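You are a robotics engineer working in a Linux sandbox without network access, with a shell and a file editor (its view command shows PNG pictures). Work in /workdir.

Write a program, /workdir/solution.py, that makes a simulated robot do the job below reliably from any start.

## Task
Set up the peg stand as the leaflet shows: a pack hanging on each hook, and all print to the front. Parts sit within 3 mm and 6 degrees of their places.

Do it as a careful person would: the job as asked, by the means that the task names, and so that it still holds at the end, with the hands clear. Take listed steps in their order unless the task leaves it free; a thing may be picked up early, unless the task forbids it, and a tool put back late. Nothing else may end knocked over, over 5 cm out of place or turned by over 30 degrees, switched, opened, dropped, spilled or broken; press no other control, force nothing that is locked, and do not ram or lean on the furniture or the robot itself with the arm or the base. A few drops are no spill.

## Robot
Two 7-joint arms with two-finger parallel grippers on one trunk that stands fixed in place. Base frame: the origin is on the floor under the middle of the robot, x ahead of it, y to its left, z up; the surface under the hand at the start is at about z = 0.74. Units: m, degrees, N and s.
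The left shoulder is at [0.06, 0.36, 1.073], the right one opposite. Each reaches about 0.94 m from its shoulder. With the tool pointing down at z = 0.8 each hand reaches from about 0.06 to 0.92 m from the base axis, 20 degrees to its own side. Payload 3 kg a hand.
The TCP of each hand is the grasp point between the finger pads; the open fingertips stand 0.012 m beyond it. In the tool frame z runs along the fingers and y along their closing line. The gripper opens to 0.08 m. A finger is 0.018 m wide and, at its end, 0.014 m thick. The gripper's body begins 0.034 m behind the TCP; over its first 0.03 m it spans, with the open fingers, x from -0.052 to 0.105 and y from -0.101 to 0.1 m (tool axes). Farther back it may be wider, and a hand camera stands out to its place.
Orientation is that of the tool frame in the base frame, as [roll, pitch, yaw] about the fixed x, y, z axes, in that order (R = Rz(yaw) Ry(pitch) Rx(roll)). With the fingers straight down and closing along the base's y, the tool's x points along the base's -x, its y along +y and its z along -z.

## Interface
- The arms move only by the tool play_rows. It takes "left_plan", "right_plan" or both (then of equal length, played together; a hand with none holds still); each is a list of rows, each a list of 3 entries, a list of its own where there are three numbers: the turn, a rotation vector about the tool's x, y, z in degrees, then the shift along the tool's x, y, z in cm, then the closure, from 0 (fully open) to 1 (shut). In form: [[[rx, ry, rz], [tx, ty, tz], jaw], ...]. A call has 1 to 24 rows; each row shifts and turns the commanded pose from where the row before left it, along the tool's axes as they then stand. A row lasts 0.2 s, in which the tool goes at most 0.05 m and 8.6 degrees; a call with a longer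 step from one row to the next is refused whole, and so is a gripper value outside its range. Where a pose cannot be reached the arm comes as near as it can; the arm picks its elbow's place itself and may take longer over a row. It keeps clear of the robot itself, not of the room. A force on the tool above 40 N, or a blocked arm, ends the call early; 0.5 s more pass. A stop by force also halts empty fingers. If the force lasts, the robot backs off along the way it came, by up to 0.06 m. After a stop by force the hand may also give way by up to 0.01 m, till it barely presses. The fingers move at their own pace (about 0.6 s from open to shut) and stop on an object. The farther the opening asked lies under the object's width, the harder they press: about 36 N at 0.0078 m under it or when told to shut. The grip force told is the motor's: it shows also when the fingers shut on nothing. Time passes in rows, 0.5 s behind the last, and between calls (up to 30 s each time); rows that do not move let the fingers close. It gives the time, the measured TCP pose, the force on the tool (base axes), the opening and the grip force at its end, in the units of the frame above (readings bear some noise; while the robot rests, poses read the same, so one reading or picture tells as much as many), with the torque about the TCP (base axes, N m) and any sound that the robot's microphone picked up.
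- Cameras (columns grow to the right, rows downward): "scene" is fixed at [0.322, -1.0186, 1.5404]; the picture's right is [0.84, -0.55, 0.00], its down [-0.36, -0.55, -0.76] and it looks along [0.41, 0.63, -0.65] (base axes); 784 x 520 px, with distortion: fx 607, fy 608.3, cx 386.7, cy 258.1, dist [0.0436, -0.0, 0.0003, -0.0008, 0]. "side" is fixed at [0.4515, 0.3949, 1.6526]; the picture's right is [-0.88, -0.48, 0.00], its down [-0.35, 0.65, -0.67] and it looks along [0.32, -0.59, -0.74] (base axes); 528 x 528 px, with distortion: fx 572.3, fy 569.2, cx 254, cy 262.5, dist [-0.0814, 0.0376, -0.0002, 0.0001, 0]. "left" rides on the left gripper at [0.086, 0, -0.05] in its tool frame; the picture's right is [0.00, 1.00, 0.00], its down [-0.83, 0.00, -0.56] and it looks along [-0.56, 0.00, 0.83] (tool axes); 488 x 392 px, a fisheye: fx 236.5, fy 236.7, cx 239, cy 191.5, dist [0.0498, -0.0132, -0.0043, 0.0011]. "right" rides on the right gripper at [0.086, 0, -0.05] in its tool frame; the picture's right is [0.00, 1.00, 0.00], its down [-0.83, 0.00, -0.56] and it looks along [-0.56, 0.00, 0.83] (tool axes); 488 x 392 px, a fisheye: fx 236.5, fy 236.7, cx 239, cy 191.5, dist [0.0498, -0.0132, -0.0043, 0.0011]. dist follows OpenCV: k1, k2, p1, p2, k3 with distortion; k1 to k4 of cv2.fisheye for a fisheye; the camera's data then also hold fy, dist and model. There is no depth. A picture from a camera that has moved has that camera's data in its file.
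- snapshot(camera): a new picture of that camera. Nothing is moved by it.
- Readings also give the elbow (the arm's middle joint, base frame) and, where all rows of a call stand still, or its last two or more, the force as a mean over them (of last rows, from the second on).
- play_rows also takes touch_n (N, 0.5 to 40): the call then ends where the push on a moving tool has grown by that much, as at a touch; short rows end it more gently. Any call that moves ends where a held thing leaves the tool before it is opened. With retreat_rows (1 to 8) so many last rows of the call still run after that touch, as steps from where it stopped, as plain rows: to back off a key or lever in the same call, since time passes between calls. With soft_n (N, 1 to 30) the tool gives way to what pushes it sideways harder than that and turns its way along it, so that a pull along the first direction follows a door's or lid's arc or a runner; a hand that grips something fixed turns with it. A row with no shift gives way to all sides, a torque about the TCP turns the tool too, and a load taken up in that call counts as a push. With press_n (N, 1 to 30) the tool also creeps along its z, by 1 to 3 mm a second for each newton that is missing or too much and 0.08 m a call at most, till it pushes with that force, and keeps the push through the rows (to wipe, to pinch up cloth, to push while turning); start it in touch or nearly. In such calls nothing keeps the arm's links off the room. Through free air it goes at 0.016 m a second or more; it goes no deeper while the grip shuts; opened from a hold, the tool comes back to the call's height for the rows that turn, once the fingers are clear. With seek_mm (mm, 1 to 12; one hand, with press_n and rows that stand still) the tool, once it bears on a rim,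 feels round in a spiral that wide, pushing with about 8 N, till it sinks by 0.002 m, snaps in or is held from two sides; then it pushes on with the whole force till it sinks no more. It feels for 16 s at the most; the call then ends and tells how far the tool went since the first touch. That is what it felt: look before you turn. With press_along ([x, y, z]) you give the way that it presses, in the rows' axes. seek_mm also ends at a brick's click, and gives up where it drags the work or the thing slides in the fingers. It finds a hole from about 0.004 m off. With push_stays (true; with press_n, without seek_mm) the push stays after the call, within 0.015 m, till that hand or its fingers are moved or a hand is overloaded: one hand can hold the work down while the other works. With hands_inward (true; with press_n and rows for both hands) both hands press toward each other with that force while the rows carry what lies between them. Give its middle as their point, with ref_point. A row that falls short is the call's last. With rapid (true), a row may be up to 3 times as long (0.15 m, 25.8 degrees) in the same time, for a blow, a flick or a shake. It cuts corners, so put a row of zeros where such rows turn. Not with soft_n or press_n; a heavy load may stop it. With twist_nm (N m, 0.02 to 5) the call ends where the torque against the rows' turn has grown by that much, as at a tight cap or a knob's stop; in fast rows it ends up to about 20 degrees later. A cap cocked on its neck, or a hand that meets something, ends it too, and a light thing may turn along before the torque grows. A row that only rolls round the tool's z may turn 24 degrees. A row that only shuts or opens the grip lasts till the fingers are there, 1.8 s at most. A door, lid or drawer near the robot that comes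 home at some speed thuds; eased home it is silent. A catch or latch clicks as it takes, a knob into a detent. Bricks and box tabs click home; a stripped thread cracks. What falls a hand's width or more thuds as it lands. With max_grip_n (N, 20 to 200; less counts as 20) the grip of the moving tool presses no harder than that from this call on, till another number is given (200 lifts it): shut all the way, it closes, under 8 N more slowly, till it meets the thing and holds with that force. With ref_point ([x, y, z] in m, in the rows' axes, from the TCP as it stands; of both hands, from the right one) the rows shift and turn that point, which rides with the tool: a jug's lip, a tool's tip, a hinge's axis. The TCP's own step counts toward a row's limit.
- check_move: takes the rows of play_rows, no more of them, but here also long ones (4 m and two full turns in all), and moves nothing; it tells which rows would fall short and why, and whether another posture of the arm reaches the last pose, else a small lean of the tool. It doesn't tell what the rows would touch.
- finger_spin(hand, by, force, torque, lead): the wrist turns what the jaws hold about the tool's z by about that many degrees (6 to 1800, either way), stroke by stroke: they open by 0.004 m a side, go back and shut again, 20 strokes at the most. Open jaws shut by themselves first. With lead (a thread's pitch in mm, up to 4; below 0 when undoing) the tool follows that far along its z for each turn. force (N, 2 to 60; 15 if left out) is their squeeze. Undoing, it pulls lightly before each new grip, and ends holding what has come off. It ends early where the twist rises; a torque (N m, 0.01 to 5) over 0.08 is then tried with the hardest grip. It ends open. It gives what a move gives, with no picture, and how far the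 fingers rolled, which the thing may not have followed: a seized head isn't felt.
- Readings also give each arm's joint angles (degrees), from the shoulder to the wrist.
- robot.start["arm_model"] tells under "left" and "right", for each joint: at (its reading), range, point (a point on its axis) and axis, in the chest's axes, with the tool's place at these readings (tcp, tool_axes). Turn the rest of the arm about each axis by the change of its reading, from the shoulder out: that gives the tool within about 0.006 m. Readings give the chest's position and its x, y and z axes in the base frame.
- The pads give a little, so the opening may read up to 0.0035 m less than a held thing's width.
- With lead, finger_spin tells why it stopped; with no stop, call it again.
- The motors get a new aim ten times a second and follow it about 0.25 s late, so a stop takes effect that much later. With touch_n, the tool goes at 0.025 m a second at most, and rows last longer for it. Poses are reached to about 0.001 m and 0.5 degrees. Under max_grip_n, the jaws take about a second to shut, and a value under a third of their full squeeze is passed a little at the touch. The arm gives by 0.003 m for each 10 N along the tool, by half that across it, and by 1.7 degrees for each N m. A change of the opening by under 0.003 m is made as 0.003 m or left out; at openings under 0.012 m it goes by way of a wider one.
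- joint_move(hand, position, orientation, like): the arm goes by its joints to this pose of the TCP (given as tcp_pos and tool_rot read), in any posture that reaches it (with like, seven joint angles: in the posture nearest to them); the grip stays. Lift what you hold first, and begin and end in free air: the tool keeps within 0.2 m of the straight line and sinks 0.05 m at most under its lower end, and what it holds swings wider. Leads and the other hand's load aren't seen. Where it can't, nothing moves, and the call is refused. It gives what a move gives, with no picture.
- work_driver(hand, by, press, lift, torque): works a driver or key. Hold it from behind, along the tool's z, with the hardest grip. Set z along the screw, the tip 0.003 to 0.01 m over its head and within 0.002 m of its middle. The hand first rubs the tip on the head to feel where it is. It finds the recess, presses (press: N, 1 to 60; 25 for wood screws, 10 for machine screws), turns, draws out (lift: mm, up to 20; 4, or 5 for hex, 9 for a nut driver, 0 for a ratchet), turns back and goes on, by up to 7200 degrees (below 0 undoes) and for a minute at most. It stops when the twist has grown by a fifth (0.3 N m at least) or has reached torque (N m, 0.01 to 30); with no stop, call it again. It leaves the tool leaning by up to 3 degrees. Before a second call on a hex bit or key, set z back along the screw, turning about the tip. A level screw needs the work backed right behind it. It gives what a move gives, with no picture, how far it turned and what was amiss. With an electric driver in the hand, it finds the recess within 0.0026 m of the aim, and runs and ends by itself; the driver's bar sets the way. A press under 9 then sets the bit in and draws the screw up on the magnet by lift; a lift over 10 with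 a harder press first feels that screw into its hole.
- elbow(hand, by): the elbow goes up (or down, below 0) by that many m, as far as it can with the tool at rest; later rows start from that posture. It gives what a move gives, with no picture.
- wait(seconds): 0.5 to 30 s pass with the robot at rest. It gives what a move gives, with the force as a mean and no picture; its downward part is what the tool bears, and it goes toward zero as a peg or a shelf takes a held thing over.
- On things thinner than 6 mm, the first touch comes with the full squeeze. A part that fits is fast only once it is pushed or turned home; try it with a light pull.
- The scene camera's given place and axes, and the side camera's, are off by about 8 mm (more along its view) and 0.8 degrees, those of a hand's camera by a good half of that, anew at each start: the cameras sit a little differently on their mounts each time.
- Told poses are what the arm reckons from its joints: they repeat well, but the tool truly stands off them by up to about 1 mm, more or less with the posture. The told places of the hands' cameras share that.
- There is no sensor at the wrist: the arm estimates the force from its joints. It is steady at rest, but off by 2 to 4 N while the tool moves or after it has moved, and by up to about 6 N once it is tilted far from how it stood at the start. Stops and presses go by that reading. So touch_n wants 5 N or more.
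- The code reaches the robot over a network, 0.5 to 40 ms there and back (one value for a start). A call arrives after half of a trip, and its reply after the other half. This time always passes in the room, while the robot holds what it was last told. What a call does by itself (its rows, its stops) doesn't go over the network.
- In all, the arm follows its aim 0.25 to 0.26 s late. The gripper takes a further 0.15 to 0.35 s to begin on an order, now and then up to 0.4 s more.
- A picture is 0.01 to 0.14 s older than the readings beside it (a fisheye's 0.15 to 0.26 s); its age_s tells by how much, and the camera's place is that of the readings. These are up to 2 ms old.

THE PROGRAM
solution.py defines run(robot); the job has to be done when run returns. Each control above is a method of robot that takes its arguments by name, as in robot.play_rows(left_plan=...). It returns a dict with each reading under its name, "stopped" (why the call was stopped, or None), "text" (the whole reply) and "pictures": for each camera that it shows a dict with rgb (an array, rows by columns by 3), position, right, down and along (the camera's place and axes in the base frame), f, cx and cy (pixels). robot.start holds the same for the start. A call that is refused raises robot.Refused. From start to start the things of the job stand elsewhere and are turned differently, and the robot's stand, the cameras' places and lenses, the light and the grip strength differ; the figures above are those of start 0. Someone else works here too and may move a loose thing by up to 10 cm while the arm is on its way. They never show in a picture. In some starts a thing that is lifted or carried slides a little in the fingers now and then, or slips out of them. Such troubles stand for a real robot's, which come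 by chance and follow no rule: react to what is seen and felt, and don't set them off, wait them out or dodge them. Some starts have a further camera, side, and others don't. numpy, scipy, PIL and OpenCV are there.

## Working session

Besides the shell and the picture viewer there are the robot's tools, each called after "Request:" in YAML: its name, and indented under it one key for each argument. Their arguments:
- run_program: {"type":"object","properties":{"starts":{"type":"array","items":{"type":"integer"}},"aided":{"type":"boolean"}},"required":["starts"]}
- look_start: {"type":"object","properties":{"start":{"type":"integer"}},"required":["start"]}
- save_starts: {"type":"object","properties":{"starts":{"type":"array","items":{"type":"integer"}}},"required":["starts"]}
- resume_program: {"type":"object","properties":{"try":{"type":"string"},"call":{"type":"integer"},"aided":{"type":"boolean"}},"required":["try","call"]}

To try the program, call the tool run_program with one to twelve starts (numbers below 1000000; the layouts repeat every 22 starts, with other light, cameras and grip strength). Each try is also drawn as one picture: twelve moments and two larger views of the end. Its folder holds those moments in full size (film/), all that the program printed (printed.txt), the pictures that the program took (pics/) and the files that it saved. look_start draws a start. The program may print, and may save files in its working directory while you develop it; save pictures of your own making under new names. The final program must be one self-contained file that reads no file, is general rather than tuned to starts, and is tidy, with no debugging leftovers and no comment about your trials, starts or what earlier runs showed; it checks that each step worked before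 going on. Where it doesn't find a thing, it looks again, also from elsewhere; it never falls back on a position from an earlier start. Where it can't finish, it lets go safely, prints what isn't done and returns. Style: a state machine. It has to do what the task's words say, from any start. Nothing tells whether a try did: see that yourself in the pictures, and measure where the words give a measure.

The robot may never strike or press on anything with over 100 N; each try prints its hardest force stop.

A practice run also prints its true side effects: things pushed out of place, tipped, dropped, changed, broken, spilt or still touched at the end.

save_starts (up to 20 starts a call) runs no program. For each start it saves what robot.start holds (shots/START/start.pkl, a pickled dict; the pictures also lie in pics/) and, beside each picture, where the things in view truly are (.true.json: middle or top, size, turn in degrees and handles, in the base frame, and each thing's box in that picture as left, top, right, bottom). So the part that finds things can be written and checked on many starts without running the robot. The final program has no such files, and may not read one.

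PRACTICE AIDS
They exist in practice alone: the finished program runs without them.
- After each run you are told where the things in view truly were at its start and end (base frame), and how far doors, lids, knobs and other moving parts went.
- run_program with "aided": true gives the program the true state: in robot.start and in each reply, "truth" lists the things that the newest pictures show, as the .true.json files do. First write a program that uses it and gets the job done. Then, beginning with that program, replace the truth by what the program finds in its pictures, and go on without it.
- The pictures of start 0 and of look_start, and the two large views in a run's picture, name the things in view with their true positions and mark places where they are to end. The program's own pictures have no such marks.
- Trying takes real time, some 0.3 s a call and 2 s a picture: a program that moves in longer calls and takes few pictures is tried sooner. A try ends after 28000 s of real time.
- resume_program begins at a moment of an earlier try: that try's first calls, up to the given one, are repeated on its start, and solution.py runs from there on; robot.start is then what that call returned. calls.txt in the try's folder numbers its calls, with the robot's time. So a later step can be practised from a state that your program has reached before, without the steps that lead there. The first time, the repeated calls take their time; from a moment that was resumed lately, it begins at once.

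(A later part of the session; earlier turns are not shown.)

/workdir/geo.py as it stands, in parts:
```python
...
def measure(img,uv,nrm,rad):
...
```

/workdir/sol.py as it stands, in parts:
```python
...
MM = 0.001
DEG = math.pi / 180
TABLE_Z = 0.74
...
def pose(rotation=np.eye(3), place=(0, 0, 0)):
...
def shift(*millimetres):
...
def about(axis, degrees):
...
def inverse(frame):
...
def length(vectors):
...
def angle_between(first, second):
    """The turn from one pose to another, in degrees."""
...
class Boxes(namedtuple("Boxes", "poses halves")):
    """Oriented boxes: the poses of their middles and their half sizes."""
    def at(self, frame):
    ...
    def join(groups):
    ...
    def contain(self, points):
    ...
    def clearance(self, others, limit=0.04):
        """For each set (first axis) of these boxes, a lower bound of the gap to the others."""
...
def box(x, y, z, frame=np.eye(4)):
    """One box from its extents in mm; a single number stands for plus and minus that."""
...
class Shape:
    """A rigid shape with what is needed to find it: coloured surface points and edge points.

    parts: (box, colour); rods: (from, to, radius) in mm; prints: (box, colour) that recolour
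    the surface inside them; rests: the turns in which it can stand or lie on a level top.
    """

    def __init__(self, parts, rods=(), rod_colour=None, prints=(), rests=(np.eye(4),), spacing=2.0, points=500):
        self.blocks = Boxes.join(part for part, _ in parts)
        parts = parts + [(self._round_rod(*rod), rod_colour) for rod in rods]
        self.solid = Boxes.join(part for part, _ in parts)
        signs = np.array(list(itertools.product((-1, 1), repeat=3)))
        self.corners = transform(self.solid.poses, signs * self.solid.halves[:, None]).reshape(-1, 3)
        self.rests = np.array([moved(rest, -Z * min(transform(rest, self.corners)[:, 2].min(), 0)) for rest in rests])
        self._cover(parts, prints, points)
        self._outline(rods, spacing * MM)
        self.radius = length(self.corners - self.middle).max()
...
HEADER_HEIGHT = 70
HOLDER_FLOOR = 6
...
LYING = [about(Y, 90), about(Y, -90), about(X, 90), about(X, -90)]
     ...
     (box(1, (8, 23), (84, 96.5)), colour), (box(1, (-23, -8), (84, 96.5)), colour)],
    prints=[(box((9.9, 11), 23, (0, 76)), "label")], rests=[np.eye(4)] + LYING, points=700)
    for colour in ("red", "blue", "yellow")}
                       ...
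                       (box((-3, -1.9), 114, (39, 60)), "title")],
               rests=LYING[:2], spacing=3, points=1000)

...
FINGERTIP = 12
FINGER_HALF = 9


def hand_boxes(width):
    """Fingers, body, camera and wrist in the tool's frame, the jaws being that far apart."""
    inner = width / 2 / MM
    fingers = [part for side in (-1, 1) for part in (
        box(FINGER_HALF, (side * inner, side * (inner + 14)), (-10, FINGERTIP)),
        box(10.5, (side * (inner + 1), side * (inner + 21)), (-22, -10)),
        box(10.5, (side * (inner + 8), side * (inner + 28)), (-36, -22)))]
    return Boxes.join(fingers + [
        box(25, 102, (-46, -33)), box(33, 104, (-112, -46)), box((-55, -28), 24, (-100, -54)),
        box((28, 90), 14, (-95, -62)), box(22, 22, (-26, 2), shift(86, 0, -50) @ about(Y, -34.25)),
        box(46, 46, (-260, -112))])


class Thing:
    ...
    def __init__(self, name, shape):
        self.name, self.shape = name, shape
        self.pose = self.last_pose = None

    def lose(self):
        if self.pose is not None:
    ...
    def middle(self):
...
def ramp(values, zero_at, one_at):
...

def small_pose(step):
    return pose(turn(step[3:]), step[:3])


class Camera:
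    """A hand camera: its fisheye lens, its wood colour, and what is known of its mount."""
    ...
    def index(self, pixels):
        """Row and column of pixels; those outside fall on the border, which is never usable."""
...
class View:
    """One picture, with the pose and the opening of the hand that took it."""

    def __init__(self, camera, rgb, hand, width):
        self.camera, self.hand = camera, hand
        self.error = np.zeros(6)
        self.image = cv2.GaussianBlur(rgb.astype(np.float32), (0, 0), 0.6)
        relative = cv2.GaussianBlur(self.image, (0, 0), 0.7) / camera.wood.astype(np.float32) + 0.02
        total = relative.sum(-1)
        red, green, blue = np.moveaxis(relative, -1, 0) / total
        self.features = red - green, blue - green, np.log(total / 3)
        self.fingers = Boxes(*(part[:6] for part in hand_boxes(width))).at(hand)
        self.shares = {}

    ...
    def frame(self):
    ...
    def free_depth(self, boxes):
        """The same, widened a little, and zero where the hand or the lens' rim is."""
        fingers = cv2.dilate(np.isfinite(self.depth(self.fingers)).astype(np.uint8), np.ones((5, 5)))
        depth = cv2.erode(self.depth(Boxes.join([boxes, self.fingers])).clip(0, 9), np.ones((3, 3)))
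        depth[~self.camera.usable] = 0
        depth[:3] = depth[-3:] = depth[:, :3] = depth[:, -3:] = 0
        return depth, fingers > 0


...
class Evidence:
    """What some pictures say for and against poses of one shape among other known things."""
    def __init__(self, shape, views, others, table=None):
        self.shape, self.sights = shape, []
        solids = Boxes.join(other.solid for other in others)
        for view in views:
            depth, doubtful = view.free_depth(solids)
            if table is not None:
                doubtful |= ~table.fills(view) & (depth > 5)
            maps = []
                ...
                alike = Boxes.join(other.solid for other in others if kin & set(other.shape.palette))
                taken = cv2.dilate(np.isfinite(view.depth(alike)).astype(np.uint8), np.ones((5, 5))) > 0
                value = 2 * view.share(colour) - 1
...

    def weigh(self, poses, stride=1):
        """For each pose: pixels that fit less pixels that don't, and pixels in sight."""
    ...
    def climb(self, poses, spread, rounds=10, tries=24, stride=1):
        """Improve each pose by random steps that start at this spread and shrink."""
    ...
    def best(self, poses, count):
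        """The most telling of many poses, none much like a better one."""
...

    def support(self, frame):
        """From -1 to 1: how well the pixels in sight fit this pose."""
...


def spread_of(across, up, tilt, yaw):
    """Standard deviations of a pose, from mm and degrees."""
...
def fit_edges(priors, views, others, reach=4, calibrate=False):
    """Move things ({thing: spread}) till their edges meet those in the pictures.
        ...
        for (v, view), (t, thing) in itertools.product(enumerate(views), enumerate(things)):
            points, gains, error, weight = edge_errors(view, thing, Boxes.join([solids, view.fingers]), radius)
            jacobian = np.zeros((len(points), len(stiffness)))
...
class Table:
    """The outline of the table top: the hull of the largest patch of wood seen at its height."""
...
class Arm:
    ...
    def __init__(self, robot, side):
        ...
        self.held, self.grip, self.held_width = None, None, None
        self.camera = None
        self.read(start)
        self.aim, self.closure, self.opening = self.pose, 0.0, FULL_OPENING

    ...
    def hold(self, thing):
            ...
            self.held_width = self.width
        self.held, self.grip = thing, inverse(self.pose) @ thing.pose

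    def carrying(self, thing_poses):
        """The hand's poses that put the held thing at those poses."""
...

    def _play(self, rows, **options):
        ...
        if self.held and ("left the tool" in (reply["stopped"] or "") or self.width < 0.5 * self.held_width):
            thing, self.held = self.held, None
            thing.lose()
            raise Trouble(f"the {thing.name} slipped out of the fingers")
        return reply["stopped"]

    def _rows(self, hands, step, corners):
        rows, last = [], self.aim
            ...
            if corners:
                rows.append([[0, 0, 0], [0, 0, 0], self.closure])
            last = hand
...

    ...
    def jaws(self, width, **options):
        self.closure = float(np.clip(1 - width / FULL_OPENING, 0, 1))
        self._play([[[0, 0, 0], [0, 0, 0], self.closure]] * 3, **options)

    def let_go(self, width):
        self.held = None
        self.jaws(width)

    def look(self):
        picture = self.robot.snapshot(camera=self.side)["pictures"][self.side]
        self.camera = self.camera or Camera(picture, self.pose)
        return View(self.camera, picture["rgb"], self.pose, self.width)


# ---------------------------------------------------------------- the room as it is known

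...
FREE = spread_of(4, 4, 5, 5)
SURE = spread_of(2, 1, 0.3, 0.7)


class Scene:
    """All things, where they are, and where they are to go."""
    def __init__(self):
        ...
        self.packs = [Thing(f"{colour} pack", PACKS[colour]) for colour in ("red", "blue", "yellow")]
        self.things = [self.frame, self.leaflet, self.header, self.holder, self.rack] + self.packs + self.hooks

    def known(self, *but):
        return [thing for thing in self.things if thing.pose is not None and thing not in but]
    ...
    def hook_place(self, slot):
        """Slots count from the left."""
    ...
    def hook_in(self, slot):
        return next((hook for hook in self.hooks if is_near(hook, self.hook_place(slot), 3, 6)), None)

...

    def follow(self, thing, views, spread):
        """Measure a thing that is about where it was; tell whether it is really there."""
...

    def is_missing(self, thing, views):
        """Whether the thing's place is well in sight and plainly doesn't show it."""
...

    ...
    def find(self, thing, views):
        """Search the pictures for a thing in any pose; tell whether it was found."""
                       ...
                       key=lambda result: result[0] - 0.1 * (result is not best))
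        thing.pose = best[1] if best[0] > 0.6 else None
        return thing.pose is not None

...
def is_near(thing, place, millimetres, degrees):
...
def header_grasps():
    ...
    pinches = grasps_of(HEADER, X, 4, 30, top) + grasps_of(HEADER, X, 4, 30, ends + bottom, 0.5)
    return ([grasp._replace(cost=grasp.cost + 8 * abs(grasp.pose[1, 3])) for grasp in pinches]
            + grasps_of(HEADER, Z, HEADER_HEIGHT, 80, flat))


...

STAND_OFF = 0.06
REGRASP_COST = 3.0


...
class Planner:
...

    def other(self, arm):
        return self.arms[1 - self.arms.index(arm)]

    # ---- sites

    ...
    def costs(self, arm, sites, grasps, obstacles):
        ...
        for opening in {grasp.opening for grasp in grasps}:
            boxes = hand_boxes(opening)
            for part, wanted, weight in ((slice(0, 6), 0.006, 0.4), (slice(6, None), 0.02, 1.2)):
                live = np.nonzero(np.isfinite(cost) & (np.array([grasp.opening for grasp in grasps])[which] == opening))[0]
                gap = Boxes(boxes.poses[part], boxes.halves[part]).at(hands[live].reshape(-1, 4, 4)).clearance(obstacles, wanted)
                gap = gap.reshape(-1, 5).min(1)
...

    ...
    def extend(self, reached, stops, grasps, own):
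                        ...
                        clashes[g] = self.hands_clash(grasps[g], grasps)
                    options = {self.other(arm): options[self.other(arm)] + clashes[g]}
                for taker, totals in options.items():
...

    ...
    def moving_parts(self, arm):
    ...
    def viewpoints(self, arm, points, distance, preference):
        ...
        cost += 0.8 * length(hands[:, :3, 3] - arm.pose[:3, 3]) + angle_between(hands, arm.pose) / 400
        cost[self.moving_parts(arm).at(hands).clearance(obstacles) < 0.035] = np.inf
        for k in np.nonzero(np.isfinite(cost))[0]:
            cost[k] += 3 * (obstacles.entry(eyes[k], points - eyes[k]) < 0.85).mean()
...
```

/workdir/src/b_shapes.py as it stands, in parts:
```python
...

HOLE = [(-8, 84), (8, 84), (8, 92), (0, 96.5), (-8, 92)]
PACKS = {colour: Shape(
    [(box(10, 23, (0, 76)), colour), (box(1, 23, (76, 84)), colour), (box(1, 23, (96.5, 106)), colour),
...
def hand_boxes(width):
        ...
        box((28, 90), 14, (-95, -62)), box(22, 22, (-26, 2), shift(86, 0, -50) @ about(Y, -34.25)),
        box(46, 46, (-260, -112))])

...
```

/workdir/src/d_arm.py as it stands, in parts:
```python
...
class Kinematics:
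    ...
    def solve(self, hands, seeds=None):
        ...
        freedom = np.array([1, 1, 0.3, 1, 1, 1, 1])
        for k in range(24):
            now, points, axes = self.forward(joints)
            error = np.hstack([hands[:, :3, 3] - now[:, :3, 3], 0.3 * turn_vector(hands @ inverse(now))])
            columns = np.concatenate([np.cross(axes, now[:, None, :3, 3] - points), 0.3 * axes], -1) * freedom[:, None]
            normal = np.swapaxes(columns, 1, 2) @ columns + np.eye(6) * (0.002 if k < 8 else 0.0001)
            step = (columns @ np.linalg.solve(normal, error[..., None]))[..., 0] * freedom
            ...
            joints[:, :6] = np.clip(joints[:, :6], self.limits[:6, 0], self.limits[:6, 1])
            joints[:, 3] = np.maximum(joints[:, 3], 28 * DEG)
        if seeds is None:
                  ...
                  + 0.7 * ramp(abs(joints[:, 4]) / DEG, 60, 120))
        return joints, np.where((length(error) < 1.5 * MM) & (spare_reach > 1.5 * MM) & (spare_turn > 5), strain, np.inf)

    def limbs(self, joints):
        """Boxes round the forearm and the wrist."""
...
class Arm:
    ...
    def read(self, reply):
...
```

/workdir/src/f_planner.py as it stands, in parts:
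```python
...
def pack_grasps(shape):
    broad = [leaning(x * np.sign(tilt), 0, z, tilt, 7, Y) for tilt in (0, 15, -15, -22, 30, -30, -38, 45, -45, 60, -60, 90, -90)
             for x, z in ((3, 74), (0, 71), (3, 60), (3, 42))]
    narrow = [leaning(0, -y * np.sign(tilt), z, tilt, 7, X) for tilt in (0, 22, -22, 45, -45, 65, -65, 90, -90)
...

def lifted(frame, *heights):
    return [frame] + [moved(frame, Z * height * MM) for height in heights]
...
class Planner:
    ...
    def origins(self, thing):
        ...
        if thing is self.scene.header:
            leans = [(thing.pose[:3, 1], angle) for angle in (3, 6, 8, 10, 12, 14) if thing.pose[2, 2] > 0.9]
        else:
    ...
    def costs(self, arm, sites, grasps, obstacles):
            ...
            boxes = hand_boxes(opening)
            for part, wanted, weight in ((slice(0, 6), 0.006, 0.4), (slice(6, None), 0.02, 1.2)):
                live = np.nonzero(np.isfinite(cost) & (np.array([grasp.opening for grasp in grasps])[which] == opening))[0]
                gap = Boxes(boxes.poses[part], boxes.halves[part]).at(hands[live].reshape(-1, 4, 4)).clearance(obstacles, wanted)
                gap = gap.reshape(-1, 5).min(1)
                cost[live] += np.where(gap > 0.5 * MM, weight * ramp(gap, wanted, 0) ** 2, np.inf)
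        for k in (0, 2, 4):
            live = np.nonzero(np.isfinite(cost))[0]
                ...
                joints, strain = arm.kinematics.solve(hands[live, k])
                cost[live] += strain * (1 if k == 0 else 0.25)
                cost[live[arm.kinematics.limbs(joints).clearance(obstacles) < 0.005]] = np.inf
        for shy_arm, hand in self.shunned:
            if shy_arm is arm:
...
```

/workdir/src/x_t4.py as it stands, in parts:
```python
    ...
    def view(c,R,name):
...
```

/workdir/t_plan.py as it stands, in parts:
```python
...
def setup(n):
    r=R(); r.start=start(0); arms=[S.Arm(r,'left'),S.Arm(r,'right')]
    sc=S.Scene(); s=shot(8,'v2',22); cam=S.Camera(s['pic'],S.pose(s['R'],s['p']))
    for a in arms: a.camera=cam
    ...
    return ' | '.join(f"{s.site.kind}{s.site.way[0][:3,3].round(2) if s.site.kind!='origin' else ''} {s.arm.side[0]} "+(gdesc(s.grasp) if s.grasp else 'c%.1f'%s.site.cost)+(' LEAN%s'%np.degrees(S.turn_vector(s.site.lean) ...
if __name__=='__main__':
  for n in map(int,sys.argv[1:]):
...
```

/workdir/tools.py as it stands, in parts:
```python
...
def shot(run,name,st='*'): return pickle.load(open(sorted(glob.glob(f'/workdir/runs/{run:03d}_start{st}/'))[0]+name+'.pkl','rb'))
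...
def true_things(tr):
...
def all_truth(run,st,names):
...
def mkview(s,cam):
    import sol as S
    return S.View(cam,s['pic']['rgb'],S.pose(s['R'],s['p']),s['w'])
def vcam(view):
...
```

View /workdir/runs/006_start17/film.png

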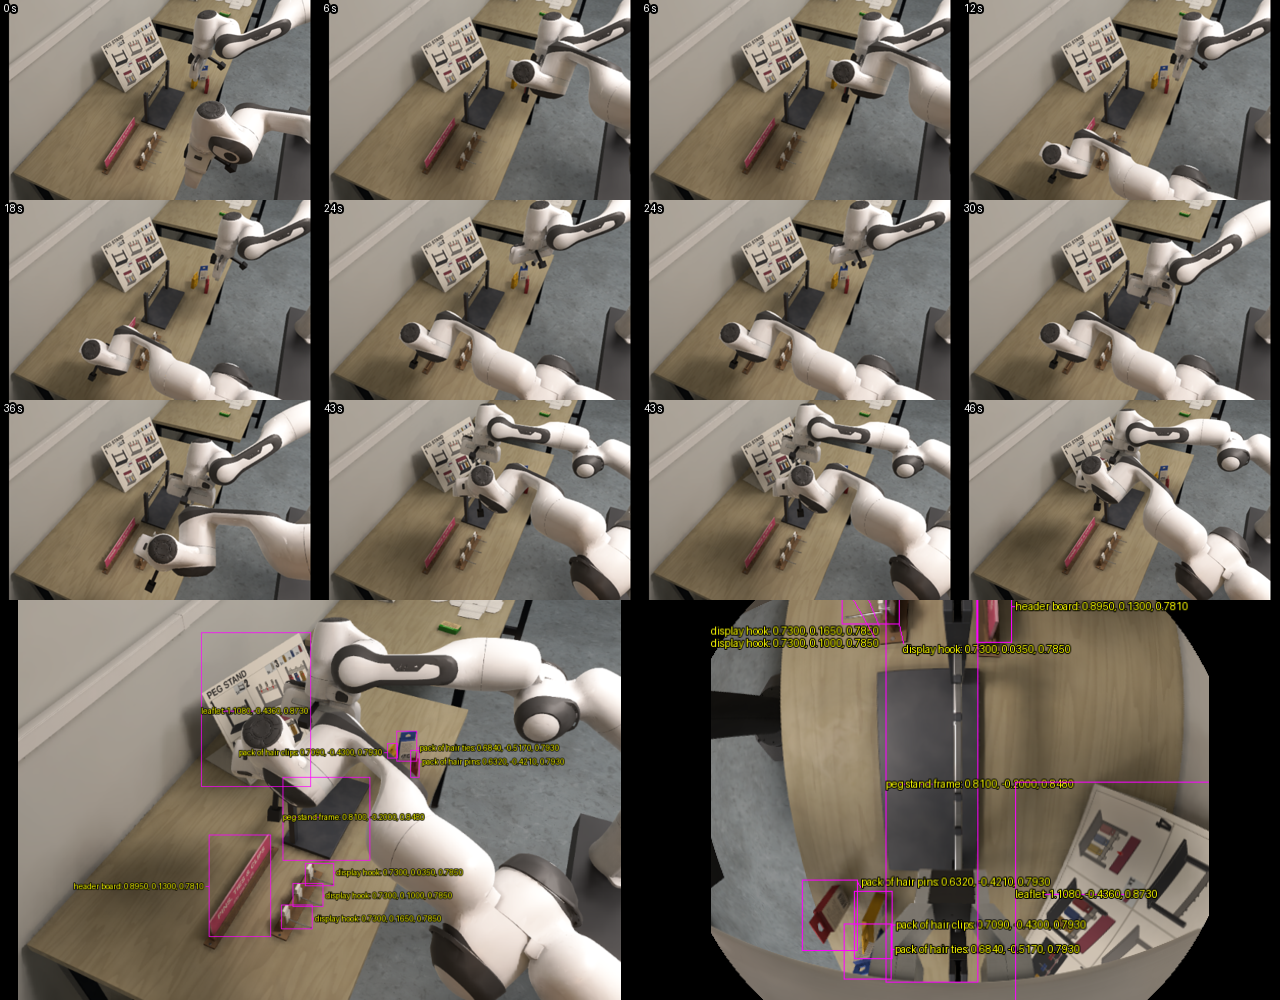

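```bash
cd /workdir && python3 - <<'E'
p='src/d_arm.py'; s=open(p).read()
s=s.replace("normal = np.swapaxes(columns, 1, 2) @ columns + np.eye(6) * (0.002 if k < 8 else 0.0001)","damping = 0.2 * np.minimum(length(error), 0.08) + 1e-5\n            normal = np.swapaxes(columns, 1, 2) @ columns + np.eye(6) * damping[:, None, None]")
s=s.replace("for k in range(24):\n            now, points","for _ in range(26):\n            now, points")
s=s.replace("np.maximum(joints[:, 3], 28 * DEG)","np.maximum(joints[:, 3], 24 * DEG)").replace("(length(error) < 1.5 * MM)","(length(error) < 0.5 * MM)")
open(p,'w').write(s)
p='src/b_shapes.py'; s=open(p).read()
s=s.replace("        box(46, 46, (-260, -112))])","        box(45, 24, (-260, -112)), box(35, 35, (-260, -112)), box(24, 45, (-260, -112))])")
s=s.replace("HOLE = [(-8, 84), (8, 84), (8, 92), (0, 96.5), (-8, 92)]\n","")
open(p,'w').write(s)
p='src/f_planner.py'; s=open(p).read()
s=s.replace('''            for part, wanted, weight in ((slice(0, 6), 0.006, 0.4), (slice(6, None), 0.02, 1.2)):
''','''            for part, wanted, least, weight in ((slice(0, 6), 0.006, 0.5 * MM, 0.4), (slice(6, None), 0.02, -2 * MM, 1.2)):
''').replace('''                gap = gap.reshape(-1, 5).min(1)
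                cost[live] += np.where(gap > 0.5 * MM, weight * ramp(gap, wanted, 0) ** 2, np.inf)
''','''                cost[live] += weight * crowding(gap.reshape(-1, 5).min(1), wanted, least)
''').replace('''                cost[live] += strain * (1 if k == 0 else 0.25)
                cost[live[arm.kinematics.limbs(joints).clearance(obstacles) < 0.005]] = np.inf
''','''                gap = arm.kinematics.limbs(joints).clearance(obstacles)
                cost[live] += (strain + crowding(gap, 0.015, -4 * MM)) * (1 if k == 0 else 0.25)
''').replace('''def lifted(''','''def crowding(gap, wanted, least):
    return np.where(gap > least, ramp(gap, wanted, 0) ** 2 + 5 * ramp(gap, least + 4 * MM, least) ** 2, np.inf)


def lifted(''').replace("for angle in (3, 6, 8, 10, 12, 14) if","for angle in (3, 6, 9, 11, 13, 15) if")
s=s.replace("for x, z in ((3, 74), (0, 71), (3, 60), (3, 42))]","for x, z in ((3, 74), (0, 71), (3, 60), (3, 42))]").replace("for tilt in (0, 15, -15, -22, 30,","for tilt in (0, 7, -7, 15, -15, -22, 30,")
open(p,'w').write(s)
E
./build.sh; python3 t_ik.py; python3 v1.py | grep -v "from \[-0.   -0" | cut -c1-200; python3 t_plan.py 8 12 17 | grep -v hook
```

```text
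fk 0.0011776213487813324 0.7193957343438293
0.011087417602539062 33 0 [10.1   1.18 16.75  0.49 13.86  1.75  4.84] [22.3   2.65 25.62  0.98 20.78  3.31  9.58]
1650 0.1875154972076416
fk 0.0016594910508285596 0.7194245069657201
0.011989116668701172 49 2 [16.1   3.37 17.98  1.71 19.94  4.73 11.83] [ 73.64  44.47  75.66   8.26 113.75  10.84  76.14]
[ 5.2 65.4  4.2 23.1 16.1 89.1 97.2] [ 6.   60.8   1.02 31.36 19.13 85.68 95.59] [ 0.85 -0.2   1.03]
[   3.    48.9   17.6   30.6   -6.1  124.2 -160.6] [   8.87   47.9     0.22   31.25    5.78  123.93 -164.2 ] [ 0.7  -0.24  1.15]
2450 0.21462440490722656
('y([ 4  0 81]) from [ 0.12 -0.    0.99] cam[-1.   0.   0.1]', array([0., 0., 0.]), array([11., 13., 16., 20.]), array([5., 8., 5., 8.]), array([ 1., 26., 19., 40.]))
('y([ 4  0 81]) from [ 0.12 -0.    0.99] cam[ 1.   0.  -0.1]', array([0., 0., 0.]), array([11., 13., 16., 20.]), array([5., 9., 5., 9.]), array([ 1., 26., 19., 40.]))
('y([ 4  0 81]) from [ 0.12 -0.    0.99] cam[-1.   0.   0.1]', array([9., 0., 0.]), array([11., 13., 17., 21.]), array([ 7., 10.,  4.,  4.]), array([ 1., 30., 24., 40.]))
('y([ 4  0 81]) from [ 0.12 -0.    0.99] cam[ 1.   0.  -0.1]', array([9., 0., 0.]), array([11., 13., 17., 21.]), array([ 7., 10.,  4.,  4.]), array([ 1., 30., 24., 40.]))
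('y([ 0  0 81]) from [-0. -0.  1.] cam[-1.  0.  0.]', array([ 0., -9.,  0.]), array([14., 16., 20., 26.]), array([2., 4., 2., 2.]), array([-0., 22., 21., 40.]))
('y([ 0  0 81]) from [-0. -0.  1.] cam[ 1. -0.  0.]', array([ 0., -9.,  0.]), array([14., 16., 20., 26.]), array([2., 7., 2., 6.]), array([-0., 22., 21., 40.]))
('y([ 5  0 81]) from [ 0.26 -0.    0.97] cam[-1.   0.   0.3]', array([0., 9., 0.]), array([ 8., 10., 12., 16.]), array([ 7., 10.,  7., 10.]), array([-2., 30., 23., 40.]))
('y([ 5  0 81]) from [ 0.26 -0.    0.97] cam[ 1.   0.  -0.3]', array([0., 9., 0.]), array([ 8., 10., 12., 16.]), array([ 7., 10.,  7., 10.]), array([-2., 30., 23., 40.]))
('y([ 4  0 81]) from [ 0.12 -0.    0.99] cam[ 1.   0.  -0.1]', array([-9.,  0.,  0.]), array([ 8., 10., 13., 17.]), array([ 3.,  4.,  0., -3.]), array([-1., 23., 18., 40.]))
('y([ 0  0 78]) from [-0. -0.  1.] cam[-1.  0.  0.]', array([ 0., -9.,  0.]), array([13., 16., 20., 26.]), array([2., 4., 2., 2.]), array([-3., 19., 20., 40.]))
12 x([  0 126  64]) from [-0. -0.  1.] cam[-0.  1.  0.] [-23, -17, -10, -6, -1, 3] [ 11.  76.   0.  38.  -4.  51. -77.]
12 x([  0 126  64]) from [-0. -0.  1.] cam[ 0. -1.  0.] [-23, -17, -10, -6, -1, 3] [ 11.  76.   0.  38.  -4.  51. 103.]
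12 x([  0 126  64]) from [-0.    0.21  0.98] cam[ 0.   1.  -0.2] [-19, -13, -6, -2, 2, 7] [  8.  74.   2.  43.  11.  47. -90.]
12 x([  0 126  64]) from [-0.    0.21  0.98] cam[ 0.  -1.   0.2] [-19, -13, -6, -2, 2, 7] [ 8. 74.  2. 43. 11. 47. 90.]
12 x([  0 126  64]) from [-0.    0.37  0.93] cam[ 0.   0.9 -0.4] [-18, -12, -6, -1, 2, 7] [   6.   74.    3.   43.   24.   48. -100.]
12 x([  0 126  64]) from [-0.    0.37  0.93] cam[ 0.  -0.9  0.4] [-18, -12, -5, -1, 2, 7] [ 6. 74.  3. 43. 24. 48. 80.]
12 x([  0 126  66]) from [-0.    0.53  0.85] cam[ 0.   0.8 -0.5] [-18, -12, -7, -3, 0, 4] [   4.   76.    3.   39.   35.   53. -109.]
12 x([  0 126  66]) from [-0.    0.53  0.85] cam[ 0.  -0.8  0.5] [-18, -12, -7, -3, 0, 4] [ 4. 76.  3. 39. 35. 53. 71.]
12 x([  0 126  68]) from [-0.    0.67  0.74] cam[ 0.   0.7 -0.7] [-20, -15, -10, -6, -3, 0] [   2.   85.    4.   26.   43.   62. -112.]
12 x([  0 126  68]) from [-0.    0.67  0.74] cam[ 0.  -0.7  0.7] [-20, -15, -10, -6, -3, 0] [ 2. 85.  4. 26. 43. 62. 68.]
12 x([  0 130  35]) from [-0.    0.87  0.5 ] cam[ 0.   0.5 -0.9] [-32, -29, -26, -24, -22, -20] [  -1.   90.    5.   25.   61.   68. -125.]
12 x([  0 130  35]) from [-0.    0.87  0.5 ] cam[ 0.  -0.5  0.9] [-32, -29, -26, -24, -21, -19] [-1. 90.  5. 25. 61. 68. 55.]
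17 x([  0 126  64]) from [-0. -0.  1.] cam[-0.  1.  0.] [-18, -11, -4, 0, 5, 11] [  7.  71.   0.  47.  -3.  47. -81.]
17 x([  0 126  64]) from [-0. -0.  1.] cam[ 0. -1.  0.] [-18, -11, -4, 0, 5, 11] [ 7. 71.  0. 47. -3. 47. 99.]
17 x([  0 126  64]) from [-0.    0.21  0.98] cam[ 0.   1.  -0.2] [-16, -9, -2, 2, 7, 13] [  5.  70.   2.  49.  13.  45. -94.]
17 x([  0 126  64]) from [-0.    0.21  0.98] cam[ 0.  -1.   0.2] [-16, -9, -2, 2, 7, 13] [ 5. 70.  2. 49. 13. 45. 86.]
17 x([  0 126  64]) from [-0.    0.37  0.93] cam[ 0.   0.9 -0.4] [-15, -9, -3, 1, 6, 11] [   3.   72.    3.   47.   25.   48. -105.]
17 x([  0 126  64]) from [-0.    0.37  0.93] cam[ 0.  -0.9  0.4] [-15, -9, -3, 1, 6, 11] [ 3. 72.  3. 47. 25. 48. 75.]
17 x([  0 126  66]) from [-0.    0.53  0.85] cam[ 0.   0.8 -0.5] [-17, -11, -5, -1, 2, 6] [   1.   75.    3.   42.   36.   54. -113.]
17 x([  0 126  66]) from [-0.    0.53  0.85] cam[ 0.  -0.8  0.5] [-17, -11, -5, -1, 2, 6] [ 1. 75.  3. 42. 36. 54. 67.]
17 x([  0 126  68]) from [-0.    0.67  0.74] cam[ 0.   0.7 -0.7] [-19, -14, -9, -6, -3, 0] [  -2.   85.    4.   26.   43.   64. -115.]
17 x([  0 126  68]) from [-0.    0.67  0.74] cam[ 0.  -0.7  0.7] [-19, -14, -9, -6, -3, 0] [-2. 85.  4. 26. 43. 64. 65.]
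17 x([  0 130  35]) from [-0.    0.87  0.5 ] cam[ 0.   0.5 -0.9] [-33, -30, -27, -25, -23, -21] [  -5.   89.    5.   25.   60.   71. -126.]
17 x([  0 130  35]) from [-0.    0.87  0.5 ] cam[ 0.  -0.5  0.9] [-33, -30, -27, -25, -23, -21] [-5. 89.  5. 25. 60. 71. 54.]
8 [84, 150, 118, 118, 118] 0.2
 pack 0.2 origin r y([-5  0 81]) from [-0.26 -0.    0.97] cam[ 1.  -0.   0.3] | prong[ 0.76 -0.06  0.79] r c0.0
 pack 0.3 origin r y([-5  0 81]) from [-0.26 -0.    0.97] cam[ 1.  -0.   0.3] | prong[ 0.76 -0.15  0.79] r c0.0
 pack 1.4 origin r y([ 4  0 81]) from [ 0.12 -0.    0.99] cam[ 1.   0.  -0.1] | table[ 0.63 -0.41  0.74] r y([-5  0 81]) from [-0.26 -0.    0.97] cam[ 1.  -0.   0.3] | prong[ 0.76 -0.24  0.79] r c0.0
 head 2.0 origin l x([  0 126  64]) from [-0. -0.  1.] cam[-0.  1.  0.] | hand-over[0.62 0.1  0.91] r x([  0 -25  68]) from [-0.   -0.67  0.74] cam[-0.   0.7  0.7] | posts[ 0.8  -0.15  0.94] r c0.0
12 [84, 150, 118, 118, 118] 0.2
 pack 0.2 origin r y([-5  0 81]) from [-0.26 -0.    0.97] cam[ 1.  -0.   0.3] | prong[ 0.82 -0.16  0.79] r c0.0
 pack 0.2 origin r y([-5  0 81]) from [-0.26 -0.    0.97] cam[ 1.  -0.   0.3] | prong[ 0.82 -0.25  0.79] r c0.0
 pack 0.2 origin r y([-5  0 81]) from [-0.26 -0.    0.97] cam[ 1.  -0.   0.3] | prong[ 0.82 -0.34  0.79] r c0.0
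 head 0.8 origin l x([  0 126  64]) from [-0.    0.21  0.98] cam[ 0.   1.  -0.2] LEAN[  0. -15.   0.] | hand-over[0.62 0.03 0.83] r x([ 0  0 68]) from [-0.   -0.67  0.74] cam[-0.   0.7  0.7] | posts[ 0.85 -0.25  0.94] r c0.4
17 [84, 150, 118, 118, 118] 0.2
 pack 0.2 origin r y([-4  0 81]) from [-0.12 -0.    0.99] cam[-1.   0.  -0.1] | prong[ 0.82 -0.12  0.79] r c0.0
 pack 0.2 origin r y([-5  0 81]) from [-0.26 -0.    0.97] cam[ 1.  -0.   0.3] | prong[ 0.82 -0.2   0.79] r c0.0
 pack 0.2 origin r y([-5  0 81]) from [-0.26 -0.    0.97] cam[ 1.  -0.   0.3] | prong[ 0.82 -0.29  0.79] r c0.0
 head 1.1 origin l x([  0 126  64]) from [-0.    0.21  0.98] cam[ 0.   1.  -0.2] LEAN[  0. -13.   0.] | hand-over[0.62 0.1  0.91] r x([ 0  0 68]) from [-0.   -0.67  0.74] cam[-0.   0.7  0.7] | posts[ 0.85 -0.2   0.94] r c0.0
```

```bash
cd /workdir
python3 - <<'E'
p='src/c_vision.py'; s=open(p).read()
s=s.replace('''    """One picture, with the pose and the opening of the hand that took it."""

    def __init__(self, camera, rgb, hand, width):''','''    """One picture, with the pose of the hand that took it and boxes round the robot's parts in it."""

    def __init__(self, camera, rgb, hand, robot_parts):''')
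s=s.replace("        self.fingers = Boxes(*(part[:6] for part in hand_boxes(width))).at(hand)\n        self.shares = {}","        self.robot_parts = robot_parts\n        self.shares = {}")
s=s.replace('''        """The same, widened a little, and zero where the hand or the lens' rim is."""
        fingers = cv2.dilate(np.isfinite(self.depth(self.fingers)).astype(np.uint8), np.ones((5, 5)))
        depth = cv2.erode(self.depth(Boxes.join([boxes, self.fingers])).clip(0, 9), np.ones((3, 3)))
''','''        """The same, widened a little and zero at the lens' rim; and the pixels that show the robot."""
        own = self.depth(self.robot_parts)
        depth = cv2.erode(np.minimum(self.depth(boxes), own).clip(0, 9), np.ones((3, 3)))
''').replace("        return depth, fingers > 0","        return depth, widened(own)")
s=s.replace("taken = cv2.dilate(np.isfinite(view.depth(alike)).astype(np.uint8), np.ones((5, 5))) > 0","taken = widened(view.depth(alike))")
s=s.replace('''def small_pose(step):''','''def widened(depth):
    return cv2.dilate(np.isfinite(depth).astype(np.uint8), np.ones((5, 5))) > 0


def small_pose(step):''').replace("view.fingers","view.robot_parts")
open(p,'w').write(s)

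p='src/b_shapes.py'; s=open(p).read()
s=s.replace('''    the surface inside them; rests: the turns in which it can stand or lie on a level top.
    """

    def __init__(self, parts, rods=(), rod_colour=None, prints=(), rests=(np.eye(4),), spacing=2.0, points=500):
''','''    the surface inside them; rests: the turns in which it can stand or lie on a level top;
    flips: the turns that only its print gives away.
    """

    def __init__(self, parts, rods=(), rod_colour=None, prints=(), rests=(np.eye(4),), flips=(), spacing=2.0, points=500):
        self.flips = np.array([np.eye(4), *flips])
''')
s=s.replace("rests=[np.eye(4)] + LYING, points=700)","rests=[np.eye(4)] + LYING, flips=[about(Z, 180)], points=700)")
s=s.replace("rests=LYING[:2], spacing=3, points=1000)","rests=LYING[:2], spacing=3, points=1000,\n               flips=[about(Z, 180)] + [shift(0, 0, HEADER_HEIGHT) @ about(axis, 180) for axis in (X, Y)])")
s=s.replace('''def hand_boxes(width):
    """Fingers, body, camera and wrist in the tool's frame, the jaws being that far apart."""
    inner = width / 2 / MM
    fingers = [part for side in (-1, 1) for part in (
        box(FINGER_HALF, (side * inner, side * (inner + 14)), (-10, FINGERTIP)),
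        box(10.5, (side * (inner + 1), side * (inner + 21)), (-22, -10)),
        box(10.5, (side * (inner + 8), side * (inner + 28)), (-36, -22)))]
    return Boxes.join(fingers + [
        box(25, 102, (-46, -33)), box(33, 104, (-112, -46)), box((-55, -28), 24, (-100, -54)),
        box((28, 90), 14, (-95, -62)), box(22, 22, (-26, 2), shift(86, 0, -50) @ about(Y, -34.25)),
        box(45, 24, (-260, -112)), box(35, 35, (-260, -112)), box(24, 45, (-260, -112))])
''','''HAND_BODY = Boxes.join([
    box(25, 102, (-46, -33)), box(33, 104, (-112, -46)), box((-55, -28), 24, (-100, -54)),
    box((28, 90), 14, (-95, -62)), box(22, 22, (-26, 2), shift(86, 0, -50) @ about(Y, -34.25)),
    box(45, 24, (-260, -112)), box(35, 35, (-260, -112)), box(24, 45, (-260, -112))])


def finger_boxes(width):
    """The fingers in the tool's frame, the jaws being that far apart."""
    inner = width / 2 / MM
    return Boxes.join(part for side in (-1, 1) for part in (
        box(FINGER_HALF, (side * inner, side * (inner + 14)), (-10, FINGERTIP)),
        box(10.5, (side * (inner + 1), side * (inner + 21)), (-22, -10)),
        box(10.5, (side * (inner + 8), side * (inner + 28)), (-36, -22))))


def hand_boxes(width):
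    return Boxes.join([finger_boxes(width), HAND_BODY])
''').replace("FINGER_HALF = 9\n\n\nHAND_BODY","FINGER_HALF = 9\nHAND_BODY")
open(p,'w').write(s)

p='src/f_planner.py'; s=open(p).read()
s=s.replace('''            boxes = hand_boxes(opening)
            for part, wanted, least, weight in ((slice(0, 6), 0.006, 0.5 * MM, 0.4), (slice(6, None), 0.02, -2 * MM, 1.2)):
''','''            for part, wanted, least, weight in ((finger_boxes(opening), 0.006, 0.5 * MM, 0.4), (HAND_BODY, 0.02, -2 * MM, 1.2)):
''').replace("gap = Boxes(boxes.poses[part], boxes.halves[part]).at(hands[live].reshape(-1, 4, 4)).clearance(obstacles, wanted)","gap = part.at(hands[live].reshape(-1, 4, 4)).clearance(obstacles, wanted)")
s=s.replace('''    return ([grasp._replace(cost=grasp.cost + 8 * abs(grasp.pose[1, 3])) for grasp in pinches]
''','''    faces_middle = [grasp.pose[1, 0] * grasp.pose[1, 3] > -0.05 for grasp in pinches]
    return ([grasp._replace(cost=grasp.cost + 8 * abs(grasp.pose[1, 3]) + (not seen)) for grasp, seen in zip(pinches, faces_middle)]
''')
s=s.replace("        cost[self.moving_parts(arm).at(hands).clearance(obstacles) < 0.035] = np.inf\n","        cost[(self.moving_parts(arm).at(hands).clearance(obstacles) < 0.035) | (hands[:, 2, 3] < SAFE_HEIGHT)] = np.inf\n")
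s=s.replace("STAND_OFF = 0.06\n","STAND_OFF = 0.06\nSAFE_HEIGHT = TABLE_Z + 0.14\n")
open(p,'w').write(s)

p='src/d_arm.py'; s=open(p).read()
s=s.replace('''    def look(self):
        picture = self.robot.snapshot(camera=self.side)["pictures"][self.side]
        self.camera = self.camera or Camera(picture, self.pose)
        return View(self.camera, picture["rgb"], self.pose, self.width)
''','''    def look(self):
        """A picture from the hand's camera, once the hand has come to rest."""
        self._play([self._still_row()])
        picture = self.robot.snapshot(camera=self.side)["pictures"][self.side]
        self.camera = self.camera or Camera(picture, self.pose)
        return View(self.camera, picture["rgb"], self.pose, Boxes.join([finger_boxes(self.width).at(self.pose), self.other.solid]))
''')
s=s.replace("rows.append([[0, 0, 0], [0, 0, 0], self.closure])","rows.append(self._still_row())").replace("self._play([[[0, 0, 0], [0, 0, 0], self.closure]] * 3, **options)","self._play([self._still_row()] * 3, **options)")
s=s.replace('''    def _rows(self''','''    def _still_row(self):
        return [[0, 0, 0], [0, 0, 0], self.closure]

    def _rows(self''').replace("        self.camera = None\n","        self.camera = self.other = None\n")
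open(p,'w').write(s)

p='src/f_planner.py'; s=open(p).read()
s=s.replace('''    def other(self, arm):
        return self.arms[1 - self.arms.index(arm)]

''','').replace("self.other(arm)","arm.other")
open(p,'w').write(s)

p='src/e_scene.py'; s=open(p).read()
a=s.index('    def follow('); b=s.index('    def is_missing')
s=s[:a]+'''    def measure(self, priors, views, reach=4, calibrate=False):
        """Fit things to pictures; what the frame bears moves along with it."""
        before = self.frame.pose
        borne = [thing for thing in self.known(*priors) if thing in self.parts and self.frame in priors
                 and OVER_FRAME.at(before).contain(thing.middle[None])[0]]
        met = fit_edges(priors, views, self.known(), reach, calibrate)
        for thing in borne:
            thing.pose = self.frame.pose @ inverse(before) @ thing.pose
        return met

    def follow(self, thing, views, spread):
        """Measure a thing that is about where it was; tell whether it is really there."""
        evidence, before = Evidence(thing.shape, views, self.known(thing), self.table), thing.pose
        results = []
        for start in (before, evidence.climb(before[None], spread, tries=60)[0]):
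            thing.pose = start
            met = fit_edges({thing: spread}, views, self.known())[thing]
            thing.pose = evidence.facing(thing.pose)
            results.append((met + evidence.support(thing.pose), thing.pose))
        merit, thing.pose = results[int(results[1][0] > results[0][0] + 0.04)]
        if merit < CONVINCING:
            thing.pose = before
        return merit >= CONVINCING

    def update(self, views):
        """Drop the things that are no longer where they were, and search for all that are not known."""
        for thing in self.known(self.holder, self.rack):
            if not thing.carried and self.is_missing(thing, views):
                thing.lose()
        for thing in self.things:
            if thing is self.holder:
                self.infer_holder()
            elif thing.pose is None:
                self.find(thing, views)

    def infer_holder(self):
        """The header stands in its holder at first, and hides most of it."""
        header = self.header.pose
        if self.holder.pose is None and header is not None and header[2, 2] > 0.99 and header[2, 3] < TABLE_Z + 0.012:
            self.holder.pose = header @ shift(0, 0, -HOLDER_FLOOR)

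'''+s[b:]
s=s.replace("SURE = spread_of(2, 1, 0.3, 0.7)\n","SURE = spread_of(2, 1, 0.3, 0.7)\nCONVINCING = 0.6\nOVER_FRAME = box((-110, 30), 150, (12, 280))\n")
s=s.replace("        self.things = [self.frame, self.leaflet, self.header, self.holder, self.rack] + self.packs + self.hooks\n","        self.things = [self.frame, self.leaflet, self.header, self.holder, self.rack] + self.packs + self.hooks\n        self.parts = self.hooks + self.packs + [self.header]\n")
s=s.replace("thing.pose = best[1] if best[0] > 0.6 else None","thing.pose = evidence.facing(best[1]) if best[0] > CONVINCING else None")
s=s.replace("return next((hook for hook in self.hooks if is_near(hook, self.hook_place(slot), 3, 6)), None)","return next((hook for hook in self.hooks if is_near(hook, self.hook_place(slot), 3, 6) and not hook.carried), None)")
open(p,'w').write(s)

p='src/c_vision.py'; s=open(p).read()
s=s.replace('''    def support(self, frame):''','''    def facing(self, frame):
        """This pose, or a flipped one if the print clearly speaks for that."""
        flipped = frame @ self.shape.flips
        score, seen = self.weigh(flipped)
        score[0] += 0.04 * seen[0] + 40
        return flipped[score.argmax()]

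    def support(self, frame):''')
open(p,'w').write(s)

p='src/b_shapes.py'; s=open(p).read()
s=s.replace("        self.pose = self.last_pose = None\n","        self.pose = self.last_pose = None\n        self.carried = False\n")
open(p,'w').write(s)
p='src/d_arm.py'; s=open(p).read()
s=s.replace("        self.held, self.grip = thing, inverse(self.pose) @ thing.pose\n","        self.held, self.grip, thing.carried = thing, inverse(self.pose) @ thing.pose, True\n")
s=s.replace('''            thing, self.held = self.held, None
            thing.lose()
            raise''','''            thing = self._unhold()
            if not thing.carried:
                thing.lose()
            raise''').replace('''    def carrying(self''','''    def _unhold(self):
        thing, self.held = self.held, None
        thing.carried = self.other.held is thing
        return thing

    def carrying(self''').replace('''    def let_go(self, width):
        self.held = None
        self.jaws(width)
''','''    def let_go(self):
        self._unhold()
        self.jaws(self.opening)
''')
open(p,'w').write(s)
p='tools.py'; s=open(p).read()
s=s.replace("S.pose(s['R'],s['p']),s['w'])","S.pose(s['R'],s['p']),S.finger_boxes(s['w']).at(S.pose(s['R'],s['p'])))")
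open(p,'w').write(s)
p='t_plan.py'; s=open(p).read()
s=s.replace("    sc=S.Scene();","    arms[0].other,arms[1].other=arms[1],arms[0]\n    sc=S.Scene();")
open(p,'w').write(s)
E
./build.sh
cat > t_survey.py <<'E'
from tools import *
import sol as S, time, sys
def survey(n,show_=False):
    t0=time.time(); vs={}
    for side,V in (('r','v2 v0 v1 v3 v4'),('l','l0 l1 l2')):
        ss=[shot(8,v,n) for v in V.split()]; s=ss[0]; cam=S.Camera(s['pic'],S.pose(s['R'],s['p'])); vs[side]=[mkview(s,cam) for s in ss]
    tt=true_things(all_truth(8,n,'v0 v1 v2 v3 v4 l0 l1 l2'.split()))
    sc=S.Scene(); sc.table=S.Table(vs['r']+vs['l'])
    ok=sc.find(sc.frame,vs['r'])
    sc.measure({sc.frame:S.spread_of(10,1,.3,5)},vs['r'],8,True)
    sc.measure({sc.frame:S.spread_of(.3,.3,.05,.1)},vs['l'],8,True)
    sc.update(vs['r']+vs['l'])
    def rep():
        o=[]
        for th in sc.things:
            c=[T for k,sh,T in tt if sh is th.shape]
            if th.pose is None: o.append(th.name+' NONE')
            elif c: T=min(c,key=lambda T:S.length(T[:3,3]-th.pose[:3,3])); o.append('%s %.1f/%.1f'%(th.name[:4],S.length(T[:3,3]-th.pose[:3,3])*1e3,S.angle_between(T,th.pose)))
        return ' '.join(o)
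    print(n,rep(),round(time.time()-t0,1))
    if len(sys.argv)>1:
      for k in 'rl':
        sc.measure({t:(S.spread_of(3,.5,.2,3) if k=='r' else S.spread_of(.5,.3,.1,.3)) for t in sc.known(sc.leaflet,sc.holder,sc.rack,*sc.hooks)},vs[k],3,True)
      print(n,rep(),round(time.time()-t0,1))
    return sc,vs
if __name__=='__main__':
    for n in map(int,sys.argv[1:]): survey(n)
E
python3 t_survey.py 22 23 24 25 26 27 28 29 30 31 32
```

```text
22 fram 1.5/0.1 leaf 2.6/0.3 head 6.1/4.6 red  1.9/0.7 blue 2.6/0.2 yell 2.8/0.5 hook 0.9/0.6 hook 1.5/1.5 hook 0.6/0.5 9.9
22 fram 1.5/0.1 leaf 2.6/0.3 head 5.8/4.6 red  2.0/0.7 blue 2.6/0.2 yell 2.9/0.9 hook 0.9/0.6 hook 1.5/1.5 hook 0.6/0.5 10.4
23 fram 1.4/0.2 head 7.6/5.5 red  0.7/0.5 blue 1.1/0.5 yell 0.8/0.7 hook 1.7/0.4 hook 1.2/0.7 hook 1.3/1.7 9.8
23 fram 1.3/0.1 head 7.2/5.5 red  0.5/0.5 blue 1.1/0.5 yell 1.1/0.6 hook 1.7/0.4 hook 1.2/0.7 hook 1.3/1.7 10.3
24 fram 4.5/0.2 leaf 3.0/0.4 head 5.3/4.9 red  4.0/0.9 blue 3.3/0.8 yell 3.4/0.3 hook 5.5/0.5 hook 4.8/1.2 hook 5.0/1.1 9.5
24 fram 4.3/0.2 leaf 3.0/0.4 head 5.6/4.9 red  3.8/0.7 blue 3.2/0.6 yell 3.2/0.2 hook 5.5/0.5 hook 4.8/1.2 hook 5.0/1.1 10.0
25 fram 8.1/0.1 leaf 8.3/0.4 head 10.2/4.8 holder NONE red  10.5/0.4 blue 9.1/0.3 yellow pack NONE hook 4.5/1.7 hook 5.0/1.0 hook 5.8/1.0 10.7
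25 fram 8.0/0.1 leaf 8.3/0.4 head 10.5/4.7 holder NONE red  10.3/0.3 blue 8.9/0.2 yellow pack NONE hook 4.5/1.7 hook 5.0/1.0 hook 5.8/1.0 11.1
26 fram 1.7/0.1 leaf 3.0/0.4 head 9.1/7.2 red  2.6/0.4 blue 2.2/0.3 yell 2.4/1.2 hook 1.1/0.6 hook 1.7/0.8 hook 1.2/0.2 10.0
26 fram 1.7/0.1 leaf 3.0/0.4 head 9.2/7.2 red  2.7/0.4 blue 2.1/0.4 yell 2.5/0.9 hook 1.1/0.6 hook 1.7/0.8 hook 1.2/0.2 10.5
27 fram 4.8/0.2 leaf 2.9/0.4 head 6.6/4.7 red  4.0/0.3 blue 3.4/0.5 yell 3.7/1.3 hook 4.7/0.7 hook 3.8/1.5 hook 4.2/0.7 9.8
27 fram 4.6/0.1 leaf 2.9/0.4 head 6.8/4.8 red  4.4/0.3 blue 3.5/0.5 yell 3.7/1.2 hook 4.7/0.7 hook 3.8/1.5 hook 4.2/0.7 10.3
28 fram 4.0/0.1 leaf 5.0/0.3 head 8.5/5.4 red  5.3/0.3 blue 4.9/0.5 yell 5.3/0.2 hook 2.9/0.6 hook 3.5/0.3 hook 3.1/0.8 10.2
28 fram 4.3/0.2 leaf 5.0/0.3 head 8.6/5.3 red  5.0/0.2 blue 5.2/0.6 yell 5.1/0.2 hook 2.9/0.6 hook 3.5/0.3 hook 3.1/0.8 10.7
29 fram 2.4/0.1 leaf 3.8/0.5 head 8.5/7.3 red  3.2/0.3 blue 3.9/0.5 yell 2.6/0.7 hook 2.4/1.0 hook 3.2/0.8 hook 3.3/0.9 10.0
29 fram 2.5/0.1 leaf 3.8/0.5 head 8.9/7.3 red  3.4/0.4 blue 3.8/0.5 yell 2.7/0.8 hook 2.4/1.0 hook 3.2/0.8 hook 3.3/0.9 10.4
30 fram 0.9/0.1 head 10.8/9.9 holder NONE red  1.5/0.9 blue 1.3/0.5 yell 2.1/0.3 hook 0.6/0.6 hook 1.3/1.2 hook 1.1/1.4 9.5
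30 fram 1.1/0.1 head 11.9/10.1 holder NONE red  1.5/0.8 blue 1.7/0.5 yell 2.1/0.3 hook 0.6/0.6 hook 1.3/1.2 hook 1.1/1.4 10.0
31 fram 3.9/0.2 leaf 1.5/0.4 head 6.1/5.5 red  2.3/0.6 blue 3.0/0.5 yell 3.5/0.5 hook 3.7/0.9 hook 3.1/0.9 hook 3.2/0.7 9.5
31 fram 3.5/0.2 leaf 1.5/0.4 head 6.4/5.5 red  2.5/0.6 blue 2.8/0.6 yell 3.4/0.5 hook 3.7/0.9 hook 3.1/0.9 hook 3.2/0.7 9.9
32 fram 1.6/0.2 leaf 3.2/0.3 head 6.7/5.0 red  4.0/0.8 blue 2.3/1.0 yell 2.8/0.5 hook 1.3/1.7 hook 0.9/0.6 hook 0.9/0.5 9.8
32 fram 1.9/0.2 leaf 3.2/0.3 head 6.4/5.0 red  3.8/0.7 blue 2.4/0.8 yell 2.7/0.5 hook 1.3/1.7 hook 0.9/0.6 hook 0.9/0.5 10.3
```

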